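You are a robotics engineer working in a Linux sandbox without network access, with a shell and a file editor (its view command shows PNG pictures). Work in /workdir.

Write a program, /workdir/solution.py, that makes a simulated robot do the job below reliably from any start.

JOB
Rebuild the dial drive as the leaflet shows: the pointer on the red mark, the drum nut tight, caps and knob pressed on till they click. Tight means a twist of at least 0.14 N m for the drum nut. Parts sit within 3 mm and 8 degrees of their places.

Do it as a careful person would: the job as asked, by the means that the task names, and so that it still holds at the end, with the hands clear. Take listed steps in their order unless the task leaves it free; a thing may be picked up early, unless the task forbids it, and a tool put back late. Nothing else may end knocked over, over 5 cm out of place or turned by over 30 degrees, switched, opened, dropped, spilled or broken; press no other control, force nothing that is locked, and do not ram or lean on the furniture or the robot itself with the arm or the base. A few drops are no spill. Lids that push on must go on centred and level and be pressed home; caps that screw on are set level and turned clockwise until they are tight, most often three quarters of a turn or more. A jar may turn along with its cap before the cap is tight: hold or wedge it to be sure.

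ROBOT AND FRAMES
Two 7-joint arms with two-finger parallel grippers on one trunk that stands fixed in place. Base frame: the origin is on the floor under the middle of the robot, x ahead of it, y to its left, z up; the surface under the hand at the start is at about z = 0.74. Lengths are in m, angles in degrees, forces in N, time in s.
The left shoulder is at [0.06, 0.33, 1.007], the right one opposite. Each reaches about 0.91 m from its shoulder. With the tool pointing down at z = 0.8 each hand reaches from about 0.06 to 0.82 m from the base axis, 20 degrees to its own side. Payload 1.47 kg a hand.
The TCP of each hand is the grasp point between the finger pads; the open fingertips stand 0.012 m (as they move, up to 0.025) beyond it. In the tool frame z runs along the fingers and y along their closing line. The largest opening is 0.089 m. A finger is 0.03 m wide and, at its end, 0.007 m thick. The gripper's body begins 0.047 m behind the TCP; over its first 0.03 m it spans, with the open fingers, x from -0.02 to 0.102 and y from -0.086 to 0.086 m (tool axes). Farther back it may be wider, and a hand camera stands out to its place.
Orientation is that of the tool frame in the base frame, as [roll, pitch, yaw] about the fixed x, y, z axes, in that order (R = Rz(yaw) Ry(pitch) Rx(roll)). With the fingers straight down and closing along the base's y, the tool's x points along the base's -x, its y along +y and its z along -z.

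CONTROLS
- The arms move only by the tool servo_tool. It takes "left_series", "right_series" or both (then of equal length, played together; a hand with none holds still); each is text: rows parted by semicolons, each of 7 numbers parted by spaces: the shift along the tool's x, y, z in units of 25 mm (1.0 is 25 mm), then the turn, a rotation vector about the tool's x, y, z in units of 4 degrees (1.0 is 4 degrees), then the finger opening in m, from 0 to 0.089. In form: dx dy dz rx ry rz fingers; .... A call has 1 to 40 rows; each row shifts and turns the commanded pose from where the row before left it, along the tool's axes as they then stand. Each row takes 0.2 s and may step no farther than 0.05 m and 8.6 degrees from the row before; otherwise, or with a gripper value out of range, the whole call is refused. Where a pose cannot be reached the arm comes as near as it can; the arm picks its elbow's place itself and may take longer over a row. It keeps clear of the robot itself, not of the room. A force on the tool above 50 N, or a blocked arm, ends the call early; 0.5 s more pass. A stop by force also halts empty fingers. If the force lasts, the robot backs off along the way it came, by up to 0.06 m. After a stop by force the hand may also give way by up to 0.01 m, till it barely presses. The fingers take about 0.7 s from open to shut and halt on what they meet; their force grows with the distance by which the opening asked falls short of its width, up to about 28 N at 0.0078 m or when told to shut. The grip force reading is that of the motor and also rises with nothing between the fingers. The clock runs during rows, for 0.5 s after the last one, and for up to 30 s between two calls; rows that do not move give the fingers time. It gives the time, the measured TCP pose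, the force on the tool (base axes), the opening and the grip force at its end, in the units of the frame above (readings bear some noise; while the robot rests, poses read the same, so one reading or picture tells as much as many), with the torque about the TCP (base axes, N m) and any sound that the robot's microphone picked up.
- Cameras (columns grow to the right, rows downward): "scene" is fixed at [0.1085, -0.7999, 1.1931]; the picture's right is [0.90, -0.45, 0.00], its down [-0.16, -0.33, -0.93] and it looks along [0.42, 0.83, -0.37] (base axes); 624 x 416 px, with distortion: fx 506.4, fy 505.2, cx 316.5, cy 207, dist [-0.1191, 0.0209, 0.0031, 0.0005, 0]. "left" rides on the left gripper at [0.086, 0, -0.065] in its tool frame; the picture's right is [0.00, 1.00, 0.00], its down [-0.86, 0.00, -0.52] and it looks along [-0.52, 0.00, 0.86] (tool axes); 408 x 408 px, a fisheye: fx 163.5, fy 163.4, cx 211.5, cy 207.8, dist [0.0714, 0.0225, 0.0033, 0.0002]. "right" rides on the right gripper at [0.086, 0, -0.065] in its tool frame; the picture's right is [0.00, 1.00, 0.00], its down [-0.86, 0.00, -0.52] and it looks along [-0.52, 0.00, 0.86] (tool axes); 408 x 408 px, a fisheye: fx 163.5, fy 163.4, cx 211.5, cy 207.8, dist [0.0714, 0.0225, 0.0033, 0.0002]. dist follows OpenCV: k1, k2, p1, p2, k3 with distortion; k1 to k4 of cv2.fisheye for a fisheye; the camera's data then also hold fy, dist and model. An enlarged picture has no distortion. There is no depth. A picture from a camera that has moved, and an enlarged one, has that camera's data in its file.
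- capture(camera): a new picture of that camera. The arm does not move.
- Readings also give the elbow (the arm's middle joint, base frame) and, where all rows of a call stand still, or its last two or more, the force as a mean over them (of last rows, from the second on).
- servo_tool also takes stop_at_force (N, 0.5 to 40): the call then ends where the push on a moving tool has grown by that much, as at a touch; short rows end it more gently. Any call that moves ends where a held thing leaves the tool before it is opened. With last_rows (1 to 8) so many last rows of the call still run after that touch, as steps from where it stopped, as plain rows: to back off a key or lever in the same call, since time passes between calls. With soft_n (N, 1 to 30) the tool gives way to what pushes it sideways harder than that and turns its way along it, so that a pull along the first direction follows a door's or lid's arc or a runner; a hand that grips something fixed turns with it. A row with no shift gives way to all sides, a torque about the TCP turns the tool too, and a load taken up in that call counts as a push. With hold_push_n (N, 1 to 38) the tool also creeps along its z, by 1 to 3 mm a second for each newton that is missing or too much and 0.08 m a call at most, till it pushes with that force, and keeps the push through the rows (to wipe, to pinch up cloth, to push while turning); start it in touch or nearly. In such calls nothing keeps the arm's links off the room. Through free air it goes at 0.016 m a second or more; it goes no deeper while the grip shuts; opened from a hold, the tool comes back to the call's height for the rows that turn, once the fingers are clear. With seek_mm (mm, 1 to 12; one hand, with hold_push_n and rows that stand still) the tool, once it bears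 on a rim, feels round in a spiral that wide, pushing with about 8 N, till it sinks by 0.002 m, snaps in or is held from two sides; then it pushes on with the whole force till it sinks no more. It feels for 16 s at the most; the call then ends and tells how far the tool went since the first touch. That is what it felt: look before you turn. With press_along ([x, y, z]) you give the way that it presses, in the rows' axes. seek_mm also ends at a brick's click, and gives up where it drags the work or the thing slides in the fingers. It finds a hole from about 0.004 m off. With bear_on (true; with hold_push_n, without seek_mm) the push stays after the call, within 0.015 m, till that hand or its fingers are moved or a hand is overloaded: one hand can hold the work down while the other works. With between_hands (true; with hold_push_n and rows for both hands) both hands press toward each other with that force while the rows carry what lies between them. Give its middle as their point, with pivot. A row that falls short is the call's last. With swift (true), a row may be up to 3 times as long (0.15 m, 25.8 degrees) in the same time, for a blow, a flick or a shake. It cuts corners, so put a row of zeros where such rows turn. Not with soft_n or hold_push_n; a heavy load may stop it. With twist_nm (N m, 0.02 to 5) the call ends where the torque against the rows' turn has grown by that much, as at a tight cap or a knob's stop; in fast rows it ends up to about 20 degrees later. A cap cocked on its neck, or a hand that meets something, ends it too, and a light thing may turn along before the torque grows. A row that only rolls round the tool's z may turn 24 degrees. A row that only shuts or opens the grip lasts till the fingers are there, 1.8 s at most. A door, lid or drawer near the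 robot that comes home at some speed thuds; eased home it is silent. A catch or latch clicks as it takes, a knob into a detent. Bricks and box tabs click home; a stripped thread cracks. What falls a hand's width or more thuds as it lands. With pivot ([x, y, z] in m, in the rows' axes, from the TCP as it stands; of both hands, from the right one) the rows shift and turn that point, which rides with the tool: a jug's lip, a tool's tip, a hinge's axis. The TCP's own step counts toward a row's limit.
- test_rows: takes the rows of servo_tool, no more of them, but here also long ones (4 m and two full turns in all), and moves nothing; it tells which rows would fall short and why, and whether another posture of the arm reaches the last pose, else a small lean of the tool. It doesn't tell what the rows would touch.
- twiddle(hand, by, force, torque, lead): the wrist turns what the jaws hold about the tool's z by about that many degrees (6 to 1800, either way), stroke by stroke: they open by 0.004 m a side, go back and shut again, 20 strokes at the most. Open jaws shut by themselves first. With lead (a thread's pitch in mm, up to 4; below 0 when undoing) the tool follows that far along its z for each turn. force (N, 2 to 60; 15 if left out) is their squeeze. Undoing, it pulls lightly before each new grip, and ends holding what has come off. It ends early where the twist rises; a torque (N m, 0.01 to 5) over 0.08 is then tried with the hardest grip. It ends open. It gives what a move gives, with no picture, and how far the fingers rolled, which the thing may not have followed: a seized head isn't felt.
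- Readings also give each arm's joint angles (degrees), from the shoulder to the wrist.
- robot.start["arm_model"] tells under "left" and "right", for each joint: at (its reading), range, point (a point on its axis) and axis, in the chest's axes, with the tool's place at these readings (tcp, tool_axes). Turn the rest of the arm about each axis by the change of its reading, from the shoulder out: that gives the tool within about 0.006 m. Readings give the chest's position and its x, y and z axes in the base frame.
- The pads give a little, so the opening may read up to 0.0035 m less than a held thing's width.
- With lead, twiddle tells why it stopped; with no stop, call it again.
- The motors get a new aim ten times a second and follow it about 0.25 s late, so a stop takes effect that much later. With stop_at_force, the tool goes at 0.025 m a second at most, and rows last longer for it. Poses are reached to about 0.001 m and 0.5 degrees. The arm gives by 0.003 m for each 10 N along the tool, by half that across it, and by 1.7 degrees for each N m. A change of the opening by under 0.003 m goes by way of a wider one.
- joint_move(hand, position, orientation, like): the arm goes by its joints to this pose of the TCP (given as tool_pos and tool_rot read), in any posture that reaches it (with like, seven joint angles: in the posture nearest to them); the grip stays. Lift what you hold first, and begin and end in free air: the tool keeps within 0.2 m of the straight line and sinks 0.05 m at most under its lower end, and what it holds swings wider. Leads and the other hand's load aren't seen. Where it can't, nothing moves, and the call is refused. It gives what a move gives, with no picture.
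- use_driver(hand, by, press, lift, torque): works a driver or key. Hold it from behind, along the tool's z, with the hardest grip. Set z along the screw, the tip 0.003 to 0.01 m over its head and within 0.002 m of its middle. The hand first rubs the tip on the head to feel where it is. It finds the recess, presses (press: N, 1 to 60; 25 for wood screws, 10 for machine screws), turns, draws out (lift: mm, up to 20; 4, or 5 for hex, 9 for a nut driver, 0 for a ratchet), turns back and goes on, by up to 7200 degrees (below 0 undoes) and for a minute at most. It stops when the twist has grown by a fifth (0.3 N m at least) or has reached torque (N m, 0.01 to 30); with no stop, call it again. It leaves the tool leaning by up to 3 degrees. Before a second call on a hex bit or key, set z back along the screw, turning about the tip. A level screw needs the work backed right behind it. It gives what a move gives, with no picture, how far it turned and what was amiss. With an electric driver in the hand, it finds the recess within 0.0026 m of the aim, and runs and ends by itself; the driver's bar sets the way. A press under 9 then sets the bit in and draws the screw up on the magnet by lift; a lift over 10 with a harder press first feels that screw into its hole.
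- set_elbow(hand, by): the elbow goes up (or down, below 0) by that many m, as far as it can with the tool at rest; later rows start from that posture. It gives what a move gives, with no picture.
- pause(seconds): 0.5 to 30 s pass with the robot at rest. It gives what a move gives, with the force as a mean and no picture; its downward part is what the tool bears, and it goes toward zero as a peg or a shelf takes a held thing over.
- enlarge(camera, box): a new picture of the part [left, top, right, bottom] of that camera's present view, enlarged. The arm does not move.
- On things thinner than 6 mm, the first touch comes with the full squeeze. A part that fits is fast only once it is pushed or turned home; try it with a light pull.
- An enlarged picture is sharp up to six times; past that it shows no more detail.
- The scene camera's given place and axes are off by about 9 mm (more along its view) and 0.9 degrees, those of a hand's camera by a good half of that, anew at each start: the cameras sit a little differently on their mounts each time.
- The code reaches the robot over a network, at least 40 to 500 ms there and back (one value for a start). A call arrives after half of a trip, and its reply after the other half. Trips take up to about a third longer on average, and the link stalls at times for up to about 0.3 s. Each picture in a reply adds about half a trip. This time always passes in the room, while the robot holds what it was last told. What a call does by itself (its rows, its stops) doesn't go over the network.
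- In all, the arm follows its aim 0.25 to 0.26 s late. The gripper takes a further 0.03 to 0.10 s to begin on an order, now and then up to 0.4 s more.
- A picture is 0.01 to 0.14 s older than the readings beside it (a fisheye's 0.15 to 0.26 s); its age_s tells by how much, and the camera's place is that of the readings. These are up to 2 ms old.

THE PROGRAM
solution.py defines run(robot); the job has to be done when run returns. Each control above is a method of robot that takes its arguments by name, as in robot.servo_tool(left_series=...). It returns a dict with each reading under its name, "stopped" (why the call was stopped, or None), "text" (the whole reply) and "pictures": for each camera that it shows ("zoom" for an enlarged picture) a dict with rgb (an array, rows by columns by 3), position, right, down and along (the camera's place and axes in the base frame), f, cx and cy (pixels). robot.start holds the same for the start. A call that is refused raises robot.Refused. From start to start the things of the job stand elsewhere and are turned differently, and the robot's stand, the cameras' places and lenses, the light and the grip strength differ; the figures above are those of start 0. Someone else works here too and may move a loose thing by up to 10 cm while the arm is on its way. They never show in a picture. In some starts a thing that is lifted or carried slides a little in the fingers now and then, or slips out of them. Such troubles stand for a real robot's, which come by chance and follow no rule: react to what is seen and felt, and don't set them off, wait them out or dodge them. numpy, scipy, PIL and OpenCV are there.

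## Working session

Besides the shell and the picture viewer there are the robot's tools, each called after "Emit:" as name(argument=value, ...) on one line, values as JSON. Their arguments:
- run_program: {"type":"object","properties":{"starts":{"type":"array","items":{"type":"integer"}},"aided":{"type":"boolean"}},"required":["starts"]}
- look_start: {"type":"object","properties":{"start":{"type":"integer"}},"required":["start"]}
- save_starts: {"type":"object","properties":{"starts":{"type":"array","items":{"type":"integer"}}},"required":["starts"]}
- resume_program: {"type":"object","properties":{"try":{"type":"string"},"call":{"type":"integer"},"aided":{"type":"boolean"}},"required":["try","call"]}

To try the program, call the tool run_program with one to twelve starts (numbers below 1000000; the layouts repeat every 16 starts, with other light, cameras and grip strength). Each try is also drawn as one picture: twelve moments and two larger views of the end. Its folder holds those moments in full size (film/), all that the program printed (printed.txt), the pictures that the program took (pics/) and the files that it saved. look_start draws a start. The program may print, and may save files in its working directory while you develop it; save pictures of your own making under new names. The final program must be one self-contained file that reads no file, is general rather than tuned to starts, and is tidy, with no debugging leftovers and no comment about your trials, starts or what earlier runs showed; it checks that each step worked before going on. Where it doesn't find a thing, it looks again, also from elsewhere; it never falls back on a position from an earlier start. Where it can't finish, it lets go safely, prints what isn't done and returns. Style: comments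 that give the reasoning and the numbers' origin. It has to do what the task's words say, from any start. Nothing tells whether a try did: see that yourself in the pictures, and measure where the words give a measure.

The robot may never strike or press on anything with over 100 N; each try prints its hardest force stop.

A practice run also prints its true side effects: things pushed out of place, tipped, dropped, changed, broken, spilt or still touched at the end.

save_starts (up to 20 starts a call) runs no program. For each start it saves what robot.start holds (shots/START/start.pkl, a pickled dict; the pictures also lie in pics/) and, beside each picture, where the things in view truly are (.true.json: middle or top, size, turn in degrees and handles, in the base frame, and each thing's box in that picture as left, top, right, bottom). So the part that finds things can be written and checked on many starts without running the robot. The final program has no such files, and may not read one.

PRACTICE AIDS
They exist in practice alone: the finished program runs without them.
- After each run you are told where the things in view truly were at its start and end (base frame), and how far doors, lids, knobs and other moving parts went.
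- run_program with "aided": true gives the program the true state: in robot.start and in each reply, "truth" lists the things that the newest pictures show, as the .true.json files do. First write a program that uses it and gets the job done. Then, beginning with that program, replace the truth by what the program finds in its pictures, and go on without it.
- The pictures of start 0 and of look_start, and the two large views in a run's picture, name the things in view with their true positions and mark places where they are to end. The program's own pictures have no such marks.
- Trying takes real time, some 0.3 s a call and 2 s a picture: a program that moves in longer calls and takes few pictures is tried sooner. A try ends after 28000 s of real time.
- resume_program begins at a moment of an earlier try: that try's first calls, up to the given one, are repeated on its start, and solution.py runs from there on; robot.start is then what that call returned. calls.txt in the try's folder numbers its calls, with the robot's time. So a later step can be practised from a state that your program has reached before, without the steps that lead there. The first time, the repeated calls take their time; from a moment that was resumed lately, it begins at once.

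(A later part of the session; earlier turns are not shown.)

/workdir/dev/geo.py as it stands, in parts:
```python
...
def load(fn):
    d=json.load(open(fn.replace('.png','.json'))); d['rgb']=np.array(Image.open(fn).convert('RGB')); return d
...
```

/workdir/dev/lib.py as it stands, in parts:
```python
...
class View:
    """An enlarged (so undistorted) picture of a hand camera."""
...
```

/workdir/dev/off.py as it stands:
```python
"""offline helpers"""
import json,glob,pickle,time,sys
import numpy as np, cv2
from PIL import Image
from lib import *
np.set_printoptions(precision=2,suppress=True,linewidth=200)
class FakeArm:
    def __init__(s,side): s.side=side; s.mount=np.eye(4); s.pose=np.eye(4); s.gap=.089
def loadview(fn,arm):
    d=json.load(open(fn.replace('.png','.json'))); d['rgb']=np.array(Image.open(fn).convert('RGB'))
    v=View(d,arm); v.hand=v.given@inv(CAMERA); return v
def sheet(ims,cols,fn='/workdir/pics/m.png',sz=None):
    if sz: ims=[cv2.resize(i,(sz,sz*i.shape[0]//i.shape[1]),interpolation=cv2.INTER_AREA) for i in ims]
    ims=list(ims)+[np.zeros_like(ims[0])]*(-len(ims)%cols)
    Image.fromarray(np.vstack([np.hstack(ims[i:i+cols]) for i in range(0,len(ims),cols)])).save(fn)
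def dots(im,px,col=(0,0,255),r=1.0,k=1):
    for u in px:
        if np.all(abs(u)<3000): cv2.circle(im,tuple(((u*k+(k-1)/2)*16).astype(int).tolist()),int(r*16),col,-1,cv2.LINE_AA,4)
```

Emit:
run_program(starts=[16,20,21,22,23,24,25,26,27,28,29,31], aided=true)

```text
start 16: the program ran to its end; ended at 106 s after 78 calls; force stops 0; side effects: none; picture: runs/012_start16/film.png
truly, at the start (base frame, m): dial drive chassis middle [0.68, -0.084, 0.781], turned -95.0 degrees; nylon pulley middle [0.622, 0.16, 0.755], turned -165.0 degrees; nylon pulley middle [0.592, 0.114, 0.755], turned 78.0 degrees; nylon pulley middle [0.442, 0.177, 0.744], turned 123.0 degrees; cord drum middle [0.431, -0.326, 0.761], turned 92.0 degrees; zinc flywheel middle [0.557, -0.259, 0.758], turned -84.0 degrees; orange pointer middle [0.498, 0.084, 0.759], turned 96.0 degrees; red axle cap middle [0.452, -0.074, 0.757], turned 106.0 degrees; red axle cap middle [0.459, -0.152, 0.757], turned 121.0 degrees; red axle cap middle [0.605, -0.356, 0.757], turned 109.0 degrees; drum nut middle [0.426, 0.018, 0.757], turned 176.0 degrees; black drive knob middle [0.545, -0.162, 0.761], turned -26.0 degrees; green job board middle [0.585, -0.115, 0.745], turned -90.0 degrees; blue t-shirt middle [0.622, 0.338, 0.788]; wash basket middle [0.6, 0.33, 0.765], turned -180.0 degrees
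truly, at the end (base frame, m): dial drive chassis middle [0.68, -0.084, 0.781], turned -95.0 degrees; nylon pulley middle [0.622, 0.16, 0.755], turned -165.0 degrees; nylon pulley middle [0.592, 0.114, 0.755], turned 78.0 degrees; nylon pulley middle [0.442, 0.177, 0.744], turned 123.0 degrees; cord drum middle [0.431, -0.326, 0.761], turned 92.0 degrees; zinc flywheel middle [0.557, -0.259, 0.758], turned -84.0 degrees; orange pointer middle [0.498, 0.084, 0.759], turned 96.0 degrees; red axle cap middle [0.452, -0.074, 0.757], turned 106.0 degrees; red axle cap middle [0.459, -0.152, 0.757], turned 121.0 degrees; red axle cap middle [0.605, -0.356, 0.757], turned 109.0 degrees; drum nut middle [0.426, 0.018, 0.757], turned 176.0 degrees; black drive knob middle [0.545, -0.162, 0.761], turned -26.0 degrees; blue t-shirt middle [0.622, 0.338, 0.788]; folded blue t-shirt middle [0.584, -0.564, 0.769], turned -89.0 degrees; wash basket middle [0.6, 0.33, 0.765], turned -180.0 degrees; folded blue t-shirt middle [0.601, -0.559, 0.749], turned -91.0 degrees

start 20: the program ran to its end; ended at 90 s after 78 calls; force stops 0; side effects: none; picture: runs/012_start20/film.png
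truly, at the start (base frame, m): dial drive chassis middle [0.671, -0.115, 0.781], turned -90.0 degrees; nylon pulley middle [0.473, -0.091, 0.755], turned -62.0 degrees; nylon pulley middle [0.572, -0.168, 0.755], turned -6.0 degrees; nylon pulley middle [0.58, -0.059, 0.755], turned 106.0 degrees; cord drum middle [0.793, -0.178, 0.761], turned -166.0 degrees; zinc flywheel middle [0.676, -0.346, 0.758], turned -16.0 degrees; orange pointer middle [0.609, -0.292, 0.759], turned 23.0 degrees; red axle cap middle [0.512, 0.129, 0.757], turned 68.0 degrees; red axle cap middle [0.731, 0.096, 0.757], turned 31.0 degrees; red axle cap middle [0.667, 0.14, 0.757], turned -140.0 degrees; drum nut middle [0.439, 0.063, 0.746], turned -121.0 degrees; black drive knob middle [0.552, -0.354, 0.761], turned 32.0 degrees; folded blue t-shirt middle [0.634, -0.564, 0.769], turned -89.0 degrees; green job board middle [0.635, -0.115, 0.745], turned -90.0 degrees; folded blue t-shirt middle [0.651, -0.559, 0.749], turned -91.0 degrees
truly, at the end (base frame, m): dial drive chassis middle [0.671, -0.115, 0.781], turned -90.0 degrees; nylon pulley middle [0.473, -0.091, 0.755], turned -62.0 degrees; nylon pulley middle [0.572, -0.168, 0.755], turned -6.0 degrees; nylon pulley middle [0.58, -0.059, 0.755], turned 106.0 degrees; cord drum middle [0.793, -0.178, 0.761], turned -166.0 degrees; zinc flywheel middle [0.676, -0.346, 0.758], turned -16.0 degrees; orange pointer middle [0.609, -0.292, 0.759], turned 23.0 degrees; red axle cap middle [0.512, 0.129, 0.757], turned 68.0 degrees; red axle cap middle [0.731, 0.096, 0.757], turned 31.0 degrees; red axle cap middle [0.667, 0.14, 0.757], turned -140.0 degrees; drum nut middle [0.439, 0.063, 0.746], turned -121.0 degrees; black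 drive knob middle [0.552, -0.354, 0.761], turned 32.0 degrees; folded blue t-shirt middle [0.634, -0.564, 0.769], turned -89.0 degrees; blue t-shirt middle [0.672, 0.338, 0.788]; wash basket middle [0.65, 0.33, 0.765], turned -180.0 degrees; folded blue t-shirt middle [0.651, -0.559, 0.749], turned -91.0 degrees

start 21: the program ran to its end; ended at 100 s after 78 calls; force stops 0; side effects: none; picture: runs/012_start21/film.png
truly, at the start (base frame, m): dial drive chassis middle [0.582, -0.058, 0.781], turned -89.0 degrees; nylon pulley middle [0.495, -0.036, 0.755], turned -11.0 degrees; nylon pulley middle [0.466, -0.123, 0.755], turned 29.0 degrees; nylon pulley middle [0.674, -0.034, 0.755], turned 78.0 degrees; cord drum middle [0.641, -0.272, 0.761], turned -69.0 degrees; zinc flywheel middle [0.399, -0.07, 0.758], turned 177.0 degrees; orange pointer middle [0.367, -0.288, 0.753], turned -165.0 degrees; red axle cap middle [0.687, 0.073, 0.757], turned 13.0 degrees; red axle cap middle [0.477, -0.276, 0.757], turned 82.0 degrees; red axle cap middle [0.651, 0.207, 0.757], turned 79.0 degrees; drum nut middle [0.479, 0.165, 0.757], turned -71.0 degrees; black drive knob middle [0.375, -0.147, 0.757], turned 77.0 degrees; green job board middle [0.546, -0.059, 0.745], turned -89.0 degrees; blue t-shirt middle [0.572, 0.388, 0.788]; wash basket middle [0.55, 0.38, 0.765], turned -180.0 degrees
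truly, at the end (base frame, m): dial drive chassis middle [0.582, -0.058, 0.781], turned -89.0 degrees; nylon pulley middle [0.495, -0.036, 0.755], turned -11.0 degrees; nylon pulley middle [0.466, -0.123, 0.755], turned 29.0 degrees; nylon pulley middle [0.674, -0.034, 0.755], turned 78.0 degrees; cord drum middle [0.641, -0.272, 0.761], turned -69.0 degrees; zinc flywheel middle [0.399, -0.07, 0.758], turned 177.0 degrees; orange pointer middle [0.367, -0.288, 0.753], turned -165.0 degrees; red axle cap middle [0.687, 0.073, 0.757], turned 13.0 degrees; red axle cap middle [0.477, -0.276, 0.757], turned 82.0 degrees; red axle cap middle [0.651, 0.207, 0.757], turned 79.0 degrees; drum nut middle [0.479, 0.165, 0.757], turned -71.0 degrees; black drive knob middle [0.375, -0.147, 0.757], turned 77.0 degrees; folded blue t-shirt middle [0.534, -0.514, 0.769], turned -89.0 degrees; blue t-shirt middle [0.572, 0.388, 0.788]; wash basket middle [0.55, 0.38, 0.765], turned -180.0 degrees; folded blue t-shirt middle [0.551, -0.509, 0.749], turned -91.0 degrees

start 22: the program ran to its end; ended at 92 s after 75 calls; force stops 0; side effects: none; picture: runs/012_start22/film.png
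truly, at the start (base frame, m): dial drive chassis middle [0.52, -0.009, 0.781], turned -92.0 degrees; nylon pulley middle [0.414, -0.031, 0.755], turned -104.0 degrees; nylon pulley middle [0.319, -0.077, 0.755], turned -136.0 degrees; nylon pulley middle [0.617, 0.255, 0.755], turned -141.0 degrees; cord drum middle [0.384, -0.226, 0.761], turned -101.0 degrees; zinc flywheel middle [0.56, -0.191, 0.758], turned 175.0 degrees; orange pointer middle [0.323, 0.005, 0.759], turned -164.0 degrees; red axle cap middle [0.354, 0.197, 0.757], turned 162.0 degrees; red axle cap middle [0.641, 0.103, 0.757], turned 118.0 degrees; red axle cap middle [0.503, 0.229, 0.757], turned 108.0 degrees; drum nut middle [0.388, -0.134, 0.757], turned 94.0 degrees; black drive knob middle [0.617, -0.022, 0.761], turned -105.0 degrees; green job board middle [0.484, -0.008, 0.745], turned -92.0 degrees; blue t-shirt middle [0.522, 0.438, 0.788]; wash basket middle [0.5, 0.43, 0.765], turned -180.0 degrees; dial drive leaflet middle [0.816, -0.006, 0.873], turned -99.0 degrees
truly, at the end (base frame, m): dial drive chassis middle [0.52, -0.009, 0.781], turned -92.0 degrees; nylon pulley middle [0.414, -0.031, 0.755], turned -104.0 degrees; nylon pulley middle [0.319, -0.077, 0.755], turned -136.0 degrees; nylon pulley middle [0.617, 0.255, 0.755], turned -141.0 degrees; cord drum middle [0.384, -0.226, 0.761], turned -101.0 degrees; zinc flywheel middle [0.56, -0.191, 0.758], turned 175.0 degrees; orange pointer middle [0.323, 0.005, 0.759], turned -164.0 degrees; red axle cap middle [0.354, 0.197, 0.757], turned 162.0 degrees; red axle cap middle [0.641, 0.103, 0.757], turned 118.0 degrees; red axle cap middle [0.503, 0.229, 0.757], turned 108.0 degrees; drum nut middle [0.388,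 -0.134, 0.757], turned 94.0 degrees; black drive knob middle [0.617, -0.022, 0.761], turned -105.0 degrees; folded blue t-shirt middle [0.484, -0.464, 0.769], turned -89.0 degrees; blue t-shirt middle [0.522, 0.438, 0.788]; folded blue t-shirt middle [0.501, -0.459, 0.749], turned -91.0 degrees; wash basket middle [0.5, 0.43, 0.765], turned -180.0 degrees

start 23: the program ran to its end; ended at 96 s after 78 calls; force stops 0; side effects: none; picture: runs/012_start23/film.png
truly, at the start (base frame, m): dial drive chassis middle [0.533, -0.158, 0.781], turned -91.0 degrees; nylon pulley middle [0.496, 0.024, 0.755], turned 142.0 degrees; nylon pulley middle [0.531, 0.108, 0.755], turned 143.0 degrees; nylon pulley middle [0.624, -0.165, 0.755], turned 180.0 degrees; cord drum middle [0.529, -0.348, 0.761], turned -165.0 degrees; zinc flywheel middle [0.376, -0.268, 0.758], turned -176.0 degrees; orange pointer middle [0.424, -0.358, 0.759], turned 161.0 degrees; red axle cap middle [0.447, -0.102, 0.757], turned 13.0 degrees; red axle cap middle [0.373, -0.038, 0.757], turned -55.0 degrees; red axle cap middle [0.58, 0.055, 0.757], turned 177.0 degrees; drum nut middle [0.297, -0.232, 0.746], turned 118.0 degrees; black drive knob middle [0.623, -0.297, 0.761], turned 78.0 degrees; folded blue t-shirt middle [0.484, -0.614, 0.769], turned -89.0 degrees; folded blue t-shirt middle [0.501, -0.609, 0.749], turned -91.0 degrees; green job board middle [0.497, -0.157, 0.745], turned -91.0 degrees; blue t-shirt middle [0.522, 0.288, 0.788]
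truly, at the end (base frame, m): dial drive chassis middle [0.533, -0.158, 0.781], turned -91.0 degrees; nylon pulley middle [0.496, 0.024, 0.755], turned 142.0 degrees; nylon pulley middle [0.531, 0.108, 0.755], turned 143.0 degrees; nylon pulley middle [0.624, -0.165, 0.755], turned 180.0 degrees; cord drum middle [0.529, -0.348, 0.761], turned -165.0 degrees; zinc flywheel middle [0.376, -0.268, 0.758], turned -176.0 degrees; orange pointer middle [0.424, -0.358, 0.759], turned 161.0 degrees; red axle cap middle [0.447, -0.102, 0.757], turned 13.0 degrees; red axle cap middle [0.373, -0.038, 0.757], turned -55.0 degrees; drum nut middle [0.297, -0.232, 0.746], turned 118.0 degrees; black drive knob middle [0.623, -0.297, 0.761], turned 78.0 degrees; blue t-shirt middle [0.522, 0.288, 0.788]; wash basket middle [0.5, 0.28, 0.765], turned -180.0 degrees; folded blue t-shirt middle [0.484, -0.614, 0.769], turned -89.0 degrees; folded blue t-shirt middle [0.501, -0.609, 0.749], turned -91.0 degrees; green job board middle [0.497, -0.157, 0.745], turned -91.0 degrees

start 24: the program ran to its end; ended at 96 s after 75 calls; force stops 0; side effects: none; picture: runs/012_start24/film.png
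truly, at the start (base frame, m): dial drive chassis middle [0.571, -0.015, 0.781], turned -90.0 degrees; nylon pulley middle [0.507, 0.257, 0.755], turned 120.0 degrees; nylon pulley middle [0.599, 0.229, 0.755], turned -8.0 degrees; nylon pulley middle [0.396, -0.049, 0.755], turned -92.0 degrees; cord drum middle [0.684, -0.16, 0.761], turned -164.0 degrees; zinc flywheel middle [0.35, -0.161, 0.753], turned 67.0 degrees; orange pointer middle [0.454, 0.018, 0.759], turned -2.0 degrees; red axle cap middle [0.646, 0.228, 0.757], turned 125.0 degrees; red axle cap middle [0.493, -0.237, 0.757], turned 51.0 degrees; drum nut middle [0.566, -0.186, 0.757], turned 157.0 degrees; black drive knob middle [0.474, -0.164, 0.761], turned 136.0 degrees; green job board middle [0.535, -0.015, 0.745], turned -90.0 degrees; blue t-shirt middle [0.572, 0.438, 0.788]; wash basket middle [0.55, 0.43, 0.765], turned -180.0 degrees; folded blue t-shirt middle [0.534, -0.464, 0.769], turned -89.0 degrees; folded blue t-shirt middle [0.551, -0.459, 0.749], turned -91.0 degrees
truly, at the end (base frame, m): dial drive chassis middle [0.571, -0.015, 0.781], turned -90.0 degrees; nylon pulley middle [0.507, 0.257, 0.755], turned 120.0 degrees; nylon pulley middle [0.599, 0.229, 0.755], turned -8.0 degrees; nylon pulley middle [0.396, -0.049, 0.755], turned -92.0 degrees; cord drum middle [0.684, -0.16, 0.761], turned -164.0 degrees; zinc flywheel middle [0.35, -0.161, 0.753], turned 67.0 degrees; orange pointer middle [0.454, 0.018, 0.759], turned -2.0 degrees; red axle cap middle [0.646, 0.228, 0.757], turned 125.0 degrees; red axle cap middle [0.493, -0.237, 0.757], turned 51.0 degrees; drum nut middle [0.566, -0.186, 0.757], turned 157.0 degrees; black drive knob middle [0.474, -0.164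, 0.761], turned 136.0 degrees; folded blue t-shirt middle [0.534, -0.464, 0.769], turned -89.0 degrees; blue t-shirt middle [0.572, 0.438, 0.788]; folded blue t-shirt middle [0.551, -0.459, 0.749], turned -91.0 degrees; wash basket middle [0.55, 0.43, 0.765], turned -180.0 degrees; screening can middle [0.52, -0.69, 0.796], turned -90.0 degrees

start 25: the program ran to its end; ended at 115 s after 84 calls; force stops 0; side effects: none; picture: runs/012_start25/film.png
truly, at the start (base frame, m): dial drive chassis middle [0.558, -0.176, 0.781], turned -62.0 degrees; nylon pulley middle [0.326, -0.038, 0.752], turned 162.0 degrees; nylon pulley middle [0.55, 0.107, 0.755], turned 97.0 degrees; nylon pulley middle [0.568, 0.053, 0.755], turned 77.0 degrees; cord drum middle [0.593, -0.384, 0.761], turned -165.0 degrees; zinc flywheel middle [0.322, -0.383, 0.755], turned 90.0 degrees; orange pointer middle [0.409, -0.006, 0.759], turned -154.0 degrees; red axle cap middle [0.337, -0.105, 0.757], turned 85.0 degrees; red axle cap middle [0.473, 0.073, 0.757], turned 83.0 degrees; red axle cap middle [0.575, 0.008, 0.757], turned -159.0 degrees; drum nut middle [0.352, -0.325, 0.757], turned 0.0 degrees; black drive knob middle [0.293, -0.212, 0.75], turned 27.0 degrees; green job board middle [0.495, -0.161, 0.745], turned -90.0 degrees; blue t-shirt middle [0.522, 0.288, 0.788]; folded blue t-shirt middle [0.484, -0.614, 0.769], turned -89.0 degrees; wash basket middle [0.5, 0.28, 0.765], turned -180.0 degrees
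truly, at the end (base frame, m): dial drive chassis middle [0.558, -0.176, 0.781], turned -62.0 degrees; nylon pulley middle [0.326, -0.038, 0.752], turned 162.0 degrees; nylon pulley middle [0.55, 0.107, 0.755], turned 97.0 degrees; nylon pulley middle [0.568, 0.053, 0.755], turned 77.0 degrees; cord drum middle [0.593, -0.384, 0.761], turned -165.0 degrees; zinc flywheel middle [0.322, -0.383, 0.755], turned 90.0 degrees; orange pointer middle [0.409, -0.006, 0.759], turned -154.0 degrees; red axle cap middle [0.337, -0.105, 0.757], turned 85.0 degrees; red axle cap middle [0.473, 0.073, 0.757], turned 83.0 degrees; red axle cap middle [0.575, 0.008, 0.757], turned -159.0 degrees; drum nut middle [0.352, -0.325, 0.757], turned 0.0 degrees; black drive knob middle [0.293, -0.212, 0.75], turned 27.0 degrees; blue t-shirt middle [0.522, 0.288, 0.788]; wash basket middle [0.5, 0.28, 0.765], turned -180.0 degrees; folded blue t-shirt middle [0.484, -0.614, 0.769], turned -89.0 degrees; folded blue t-shirt middle [0.501, -0.609, 0.749], turned -91.0 degrees

start 26: the program ran to its end; ended at 110 s after 87 calls; force stops 0; side effects: none; picture: runs/012_start26/film.png
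truly, at the start (base frame, m): dial drive chassis middle [0.621, -0.065, 0.781], turned -90.0 degrees; nylon pulley middle [0.759, 0.001, 0.751], turned 91.0 degrees; nylon pulley middle [0.707, 0.112, 0.755], turned -165.0 degrees; nylon pulley middle [0.72, 0.154, 0.755], turned 24.0 degrees; cord drum middle [0.46, -0.29, 0.761], turned 176.0 degrees; zinc flywheel middle [0.445, -0.21, 0.758], turned 117.0 degrees; orange pointer middle [0.435, -0.071, 0.759], turned 58.0 degrees; red axle cap middle [0.412, 0.057, 0.746], turned -55.0 degrees; red axle cap middle [0.399, 0.115, 0.746], turned 23.0 degrees; red axle cap middle [0.434, 0.202, 0.757], turned -44.0 degrees; drum nut middle [0.73, -0.246, 0.757], turned -40.0 degrees; black drive knob middle [0.399, -0.019, 0.75], turned -106.0 degrees; blue t-shirt middle [0.622, 0.388, 0.788]; wash basket middle [0.6, 0.38, 0.765], turned -180.0 degrees; green job board middle [0.585, -0.065, 0.745], turned -90.0 degrees; folded blue t-shirt middle [0.584, -0.514, 0.769], turned -89.0 degrees
truly, at the end (base frame, m): dial drive chassis middle [0.621, -0.065, 0.781], turned -90.0 degrees; nylon pulley middle [0.759, 0.001, 0.751], turned 91.0 degrees; nylon pulley middle [0.707, 0.112, 0.755], turned -165.0 degrees; nylon pulley middle [0.72, 0.154, 0.755], turned 24.0 degrees; cord drum middle [0.46, -0.29, 0.761], turned 176.0 degrees; zinc flywheel middle [0.445, -0.21, 0.758], turned 117.0 degrees; orange pointer middle [0.435, -0.071, 0.759], turned 58.0 degrees; red axle cap middle [0.412, 0.057, 0.746], turned -55.0 degrees; red axle cap middle [0.399, 0.115, 0.746], turned 23.0 degrees; red axle cap middle [0.434, 0.202, 0.757], turned -44.0 degrees; drum nut middle [0.73, -0.246, 0.757], turned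 -40.0 degrees; black drive knob middle [0.399, -0.019, 0.75], turned -106.0 degrees; folded blue t-shirt middle [0.584, -0.514, 0.769], turned -89.0 degrees; blue t-shirt middle [0.622, 0.388, 0.788]; wash basket middle [0.6, 0.38, 0.765], turned -180.0 degrees; folded blue t-shirt middle [0.601, -0.509, 0.749], turned -91.0 degrees

start 27: the program ran to its end; ended at 102 s after 75 calls; force stops 0; side effects: none; picture: runs/012_start27/film.png
truly, at the start (base frame, m): dial drive chassis middle [0.671, 0.035, 0.781], turned -90.0 degrees; nylon pulley middle [0.601, 0.248, 0.755], turned -101.0 degrees; nylon pulley middle [0.78, 0.203, 0.755], turned -163.0 degrees; nylon pulley middle [0.525, 0.269, 0.755], turned 110.0 degrees; cord drum middle [0.72, -0.171, 0.761], turned -54.0 degrees; zinc flywheel middle [0.473, -0.169, 0.758], turned -85.0 degrees; orange pointer middle [0.61, -0.168, 0.759], turned 112.0 degrees; red axle cap middle [0.707, 0.198, 0.757], turned 0.0 degrees; red axle cap middle [0.499, 0.056, 0.757], turned -164.0 degrees; red axle cap middle [0.751, 0.239, 0.757], turned 172.0 degrees; drum nut middle [0.504, 0.184, 0.757], turned 70.0 degrees; black drive knob middle [0.544, -0.07, 0.761], turned -172.0 degrees; green job board middle [0.635, 0.035, 0.745], turned -90.0 degrees
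truly, at the end (base frame, m): dial drive chassis middle [0.671, 0.035, 0.781], turned -90.0 degrees; nylon pulley middle [0.601, 0.248, 0.755], turned -101.0 degrees; nylon pulley middle [0.78, 0.203, 0.755], turned -163.0 degrees; nylon pulley middle [0.525, 0.269, 0.755], turned 110.0 degrees; cord drum middle [0.72, -0.171, 0.761], turned -54.0 degrees; zinc flywheel middle [0.473, -0.169, 0.758], turned -85.0 degrees; orange pointer middle [0.61, -0.168, 0.759], turned 112.0 degrees; red axle cap middle [0.707, 0.198, 0.757], turned 0.0 degrees; red axle cap middle [0.499, 0.056, 0.757], turned -164.0 degrees; red axle cap middle [0.751, 0.239, 0.757], turned 172.0 degrees; drum nut middle [0.504, 0.184, 0.757], turned 70.0 degrees; black drive knob middle [0.544, -0.07, 0.761], turned -172.0 degrees; folded blue t-shirt middle [0.634, -0.414, 0.769], turned -89.0 degrees; folded blue t-shirt middle [0.651, -0.409, 0.749], turned -91.0 degrees; blue t-shirt middle [0.672, 0.488, 0.788]; screening can middle [0.62, -0.64, 0.796], turned -90.0 degrees

start 28: the program ran to its end; ended at 95 s after 78 calls; force stops 0; side effects: none; picture: runs/012_start28/film.png
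truly, at the start (base frame, m): dial drive chassis middle [0.68, -0.018, 0.781], turned 76.0 degrees; nylon pulley middle [0.47, 0.218, 0.755], turned -15.0 degrees; nylon pulley middle [0.609, 0.193, 0.755], turned -136.0 degrees; nylon pulley middle [0.448, 0.161, 0.755], turned 125.0 degrees; cord drum middle [0.643, -0.219, 0.761], turned 75.0 degrees; zinc flywheel middle [0.399, -0.052, 0.753], turned -134.0 degrees; orange pointer middle [0.475, -0.097, 0.759], turned 61.0 degrees; red axle cap middle [0.528, -0.145, 0.757], turned -56.0 degrees; red axle cap middle [0.529, 0.019, 0.757], turned -41.0 degrees; red axle cap middle [0.547, -0.024, 0.757], turned -68.0 degrees; drum nut middle [0.432, 0.082, 0.757], turned -20.0 degrees; black drive knob middle [0.544, -0.228, 0.761], turned 72.0 degrees; green job board middle [0.585, -0.015, 0.745], turned -90.0 degrees; folded blue t-shirt middle [0.584, -0.464, 0.769], turned -89.0 degrees; folded blue t-shirt middle [0.601, -0.459, 0.749], turned -91.0 degrees; blue t-shirt middle [0.622, 0.438, 0.788]
truly, at the end (base frame, m): dial drive chassis middle [0.68, -0.018, 0.781], turned 76.0 degrees; nylon pulley middle [0.47, 0.218, 0.755], turned -15.0 degrees; nylon pulley middle [0.609, 0.193, 0.755], turned -136.0 degrees; nylon pulley middle [0.448, 0.161, 0.755], turned 125.0 degrees; cord drum middle [0.643, -0.219, 0.761], turned 75.0 degrees; zinc flywheel middle [0.399, -0.052, 0.753], turned -134.0 degrees; orange pointer middle [0.475, -0.097, 0.759], turned 61.0 degrees; red axle cap middle [0.528, -0.145, 0.757], turned -56.0 degrees; red axle cap middle [0.529, 0.019, 0.757], turned -41.0 degrees; red axle cap middle [0.547, -0.024, 0.757], turned -68.0 degrees; drum nut middle [0.432,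 0.082, 0.757], turned -20.0 degrees; black drive knob middle [0.544, -0.228, 0.761], turned 72.0 degrees; folded blue t-shirt middle [0.584, -0.464, 0.769], turned -89.0 degrees; blue t-shirt middle [0.622, 0.438, 0.788]; folded blue t-shirt middle [0.601, -0.459, 0.749], turned -91.0 degrees; wash basket middle [0.6, 0.43, 0.765], turned -180.0 degrees

start 29: the program ran to its end; ended at 93 s after 75 calls; force stops 0; side effects: none; picture: runs/012_start29/film.png
truly, at the start (base frame, m): dial drive chassis middle [0.571, -0.065, 0.781], turned -90.0 degrees; nylon pulley middle [0.411, 0.047, 0.755], turned -177.0 degrees; nylon pulley middle [0.453, 0.17, 0.755], turned 105.0 degrees; nylon pulley middle [0.63, 0.119, 0.755], turned 59.0 degrees; cord drum middle [0.682, -0.225, 0.761], turned -107.0 degrees; zinc flywheel middle [0.675, 0.01, 0.758], turned 105.0 degrees; orange pointer middle [0.344, -0.244, 0.757], turned 90.0 degrees; red axle cap middle [0.397, -0.156, 0.757], turned 153.0 degrees; red axle cap middle [0.672, 0.078, 0.757], turned -169.0 degrees; red axle cap middle [0.579, 0.11, 0.757], turned 124.0 degrees; drum nut middle [0.545, -0.231, 0.757], turned -87.0 degrees; black drive knob middle [0.671, -0.137, 0.761], turned 156.0 degrees; green job board middle [0.535, -0.065, 0.745], turned -90.0 degrees; folded blue t-shirt middle [0.534, -0.514, 0.769], turned -89.0 degrees; blue t-shirt middle [0.572, 0.388, 0.788]
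truly, at the end (base frame, m): dial drive chassis middle [0.571, -0.065, 0.781], turned -90.0 degrees; nylon pulley middle [0.411, 0.047, 0.755], turned -177.0 degrees; nylon pulley middle [0.453, 0.17, 0.755], turned 105.0 degrees; nylon pulley middle [0.63, 0.119, 0.755], turned 59.0 degrees; cord drum middle [0.682, -0.225, 0.761], turned -107.0 degrees; zinc flywheel middle [0.675, 0.01, 0.758], turned 105.0 degrees; orange pointer middle [0.344, -0.244, 0.757], turned 90.0 degrees; red axle cap middle [0.397, -0.156, 0.757], turned 153.0 degrees; red axle cap middle [0.672, 0.078, 0.757], turned -169.0 degrees; red axle cap middle [0.579, 0.11, 0.757], turned 124.0 degrees; drum nut middle [0.545, -0.231, 0.757], turned -87.0 degrees; black drive knob middle [0.671, -0.137, 0.761], turned 156.0 degrees; blue t-shirt middle [0.572, 0.388, 0.788]; folded blue t-shirt middle [0.534, -0.514, 0.769], turned -89.0 degrees; wash basket middle [0.55, 0.38, 0.765], turned -180.0 degrees; folded blue t-shirt middle [0.551, -0.509, 0.749], turned -91.0 degrees

start 31: the program ran to its end; ended at 107 s after 81 calls; force stops 0; side effects: none; picture: runs/012_start31/film.png
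truly, at the start (base frame, m): dial drive chassis middle [0.485, 0.023, 0.781], turned -89.0 degrees; nylon pulley middle [0.373, 0.026, 0.755], turned 116.0 degrees; nylon pulley middle [0.679, 0.03, 0.755], turned 166.0 degrees; nylon pulley middle [0.695, -0.049, 0.755], turned -44.0 degrees; cord drum middle [0.694, -0.213, 0.761], turned 48.0 degrees; zinc flywheel middle [0.348, -0.049, 0.753], turned -65.0 degrees; orange pointer middle [0.415, 0.219, 0.759], turned 54.0 degrees; red axle cap middle [0.622, 0.178, 0.757], turned -49.0 degrees; red axle cap middle [0.591, 0.234, 0.757], turned 77.0 degrees; red axle cap middle [0.462, 0.215, 0.757], turned 98.0 degrees; drum nut middle [0.397, 0.273, 0.75], turned -12.0 degrees; black drive knob middle [0.467, -0.156, 0.761], turned -19.0 degrees; blue t-shirt middle [0.573, 0.438, 0.788]; wash basket middle [0.55, 0.43, 0.765], turned 180.0 degrees; green job board middle [0.535, -0.015, 0.745], turned -90.0 degrees; yellow duster middle [0.834, 0.393, 0.758]
truly, at the end (base frame, m): dial drive chassis middle [0.485, 0.023, 0.781], turned -89.0 degrees; nylon pulley middle [0.373, 0.026, 0.755], turned 116.0 degrees; nylon pulley middle [0.679, 0.03, 0.755], turned 166.0 degrees; nylon pulley middle [0.695, -0.049, 0.755], turned -44.0 degrees; cord drum middle [0.694, -0.213, 0.761], turned 48.0 degrees; zinc flywheel middle [0.348, -0.049, 0.753], turned -65.0 degrees; orange pointer middle [0.415, 0.219, 0.759], turned 54.0 degrees; red axle cap middle [0.622, 0.178, 0.757], turned -49.0 degrees; red axle cap middle [0.591, 0.234, 0.757], turned 77.0 degrees; red axle cap middle [0.462, 0.215, 0.757], turned 98.0 degrees; drum nut middle [0.397, 0.273, 0.75], turned -12.0 degrees; black drive knob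 middle [0.467, -0.156, 0.761], turned -19.0 degrees; folded blue t-shirt middle [0.534, -0.464, 0.769], turned -89.0 degrees; blue t-shirt middle [0.573, 0.438, 0.788]; folded blue t-shirt middle [0.551, -0.459, 0.749], turned -91.0 degrees; wash basket middle [0.55, 0.43, 0.765], turned 180.0 degrees
```

```bash
cd /workdir/runs; grep -h FAIL 012*/j.txt | cut -c1-200; cut -c1-130 012_start16/j.txt
```

```text
right [ 378.71 -134.96  850.05] roll 26 st 0.311 [23.2, -8.5, 9.0, 147.9, 1.5, 40.5, -155.1] 7.3 FAIL the right arm did not get to [ 0.38 -0.14  0.85]: None0886;right_gripper_force: 0.0;right_joint an
right [ 360. -420. 1020.] roll 40 st 0.352 [4.3, -35.4, -16.8, 138.5, -9.9, 75.8, -130.4] 4.9 
left [654.73 -79.32 887.71] roll 27 st 0.619 [34.1, 50.2, 2.9, 58.3, -7.7, 62.6, -149.3] 3.3 
left [565.61  11.89 876.  ] roll 24 st 0.624 [24.3, 50.9, 8.6, 55.1, 1.5, 94.6, -157.3] 4.1 
left [624.84 -59.47 885.82] roll 92 st 0.623 [36.8, 51.3, -3.9, 54.9, 3.4, 74.0, -89.2] 4.8 
left [629.97 -50.5  885.82] roll 151 st 0.622 [40.3, 51.1, -12.7, 55.2, 10.1, 74.9, -33.4] 0.4 
left [611.56 158.5  850.05] roll 25 st 0.510 [17.3, 27.3, 0.1, 100.0, -0.4, 52.6, -154.3] 1.0 
left [581.47 113.46 850.05] roll 25 st 0.497 [20.3, 25.2, 2.6, 103.5, -1.7, 51.3, -153.5] 1.4 
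left [424.84 176.04 850.05] roll 26 st 0.332 [18.4, -3.2, 3.9, 142.3, 0.1, 40.7, -154.8] 4.8 
left [437.03 160.55 850.05] roll 97 st 0.349 [17.8, -0.3, 6.8, 137.7, 0.5, 42.8, -82.6] 5.1 
left [489.89  84.61 850.05] roll 25 st 0.428 [16.6, 13.8, 13.7, 120.8, -5.0, 45.9, -151.1] 0.9 
left [494.65  76.59 850.05] roll 96 st 0.436 [27.0, 14.7, 3.4, 119.0, -1.4, 46.3, -83.0] 0.8 
left [417.    20.49 850.05] roll 25 st 0.406 [24.1, 9.6, 17.1, 126.6, -4.5, 44.2, -151.4] 3.3 
left [443.27 -70.67 850.05] roll 25 st 0.487 [31.9, 24.1, 16.3, 106.4, -8.8, 50.7, -148.4] 2.3 
left [ 360.  420. 1020.] roll 40 st 0.352 [-4.0, -33.3, -9.8, 137.9, -5.9, 75.1, -133.8] 1.0 
right [654.4  -82.43 887.71] roll 27 st 0.543 [25.5, 32.3, -2.1, 87.9, -4.3, 51.3, -149.6] 4.5 
right [ 613.83 -128.75  876.  ] roll 24 st 0.616 [15.1, 47.9, 2.9, 60.5, 5.8, 91.9, -159.3] 1.1 
right [694.94 -65.   885.82] roll 92 st 0.625 [28.6, 52.0, -11.8, 53.9, 9.6, 74.7, -91.9] 1.8 
right [698.54 -75.99 885.82] roll 151 st 0.624 [31.8, 52.5, -20.0, 54.5, 16.2, 75.1, -35.5] 1.5 
right [ 596.73 -351.65  850.05] roll 25 st 0.470 [8.4, 20.8, -11.6, 110.8, 5.6, 48.7, -158.4] 0.5 
right [ 548.64 -256.47  850.05] roll 25 st 0.428 [15.0, 12.7, -6.6, 121.9, 1.7, 45.2, -155.7] 3.3 
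right [ 424.69 -323.14  850.05] roll 25 st 0.302 [10.9, -9.6, -9.8, 148.9, -2.2, 40.2, -152.8] 3.2 
right [ 538.11 -161.29  850.05] roll 25 st 0.440 [20.1, 15.5, -0.6, 118.5, 0.0, 46.2, -154.4] 5.0 
right [ 449.66 -151.85  850.05] roll 26 st 0.364 [22.0, 2.2, 2.4, 135.3, -0.3, 42.0, -154.3] 2.6 
right [ 360. -420. 1020.] roll 40 st 0.352 [1.8, -33.3, -15.2, 137.0, -8.1, 75.2, -132.1] 5.2 
```

```bash
cd /workdir
cd dev; cat >> off.py <<'EOF'
def datasets(): return sorted(glob.glob('/workdir/runs/01[12]*/data.pkl'),key=lambda f:int(f.split('start')[1].split('/')[0]))
def loaddata(fn):
    D=pickle.load(open(fn,'rb')); A={s:FakeArm(s) for s in('left','right')}
    for e in D['log']:
        a=A[e['side']]; a.pose=e['hand']; a.gap=e['gap']; e['view']=View(e['pic'],a)
    D['arms']=A; D['n']=int(fn.split('start')[1].split('/')[0]); return D
EOF
cat > t9.py <<'EOF'
from off import *
ims=[]
for fn in datasets():
    D=loaddata(fn)
    if D['n'] in (21,25):
        ims+=[e['view'].rgb for e in D['log'] if e['tag']=='over']
sheet(ims,4)
EOF
python3 t9.py
```

```text
(no output)
```

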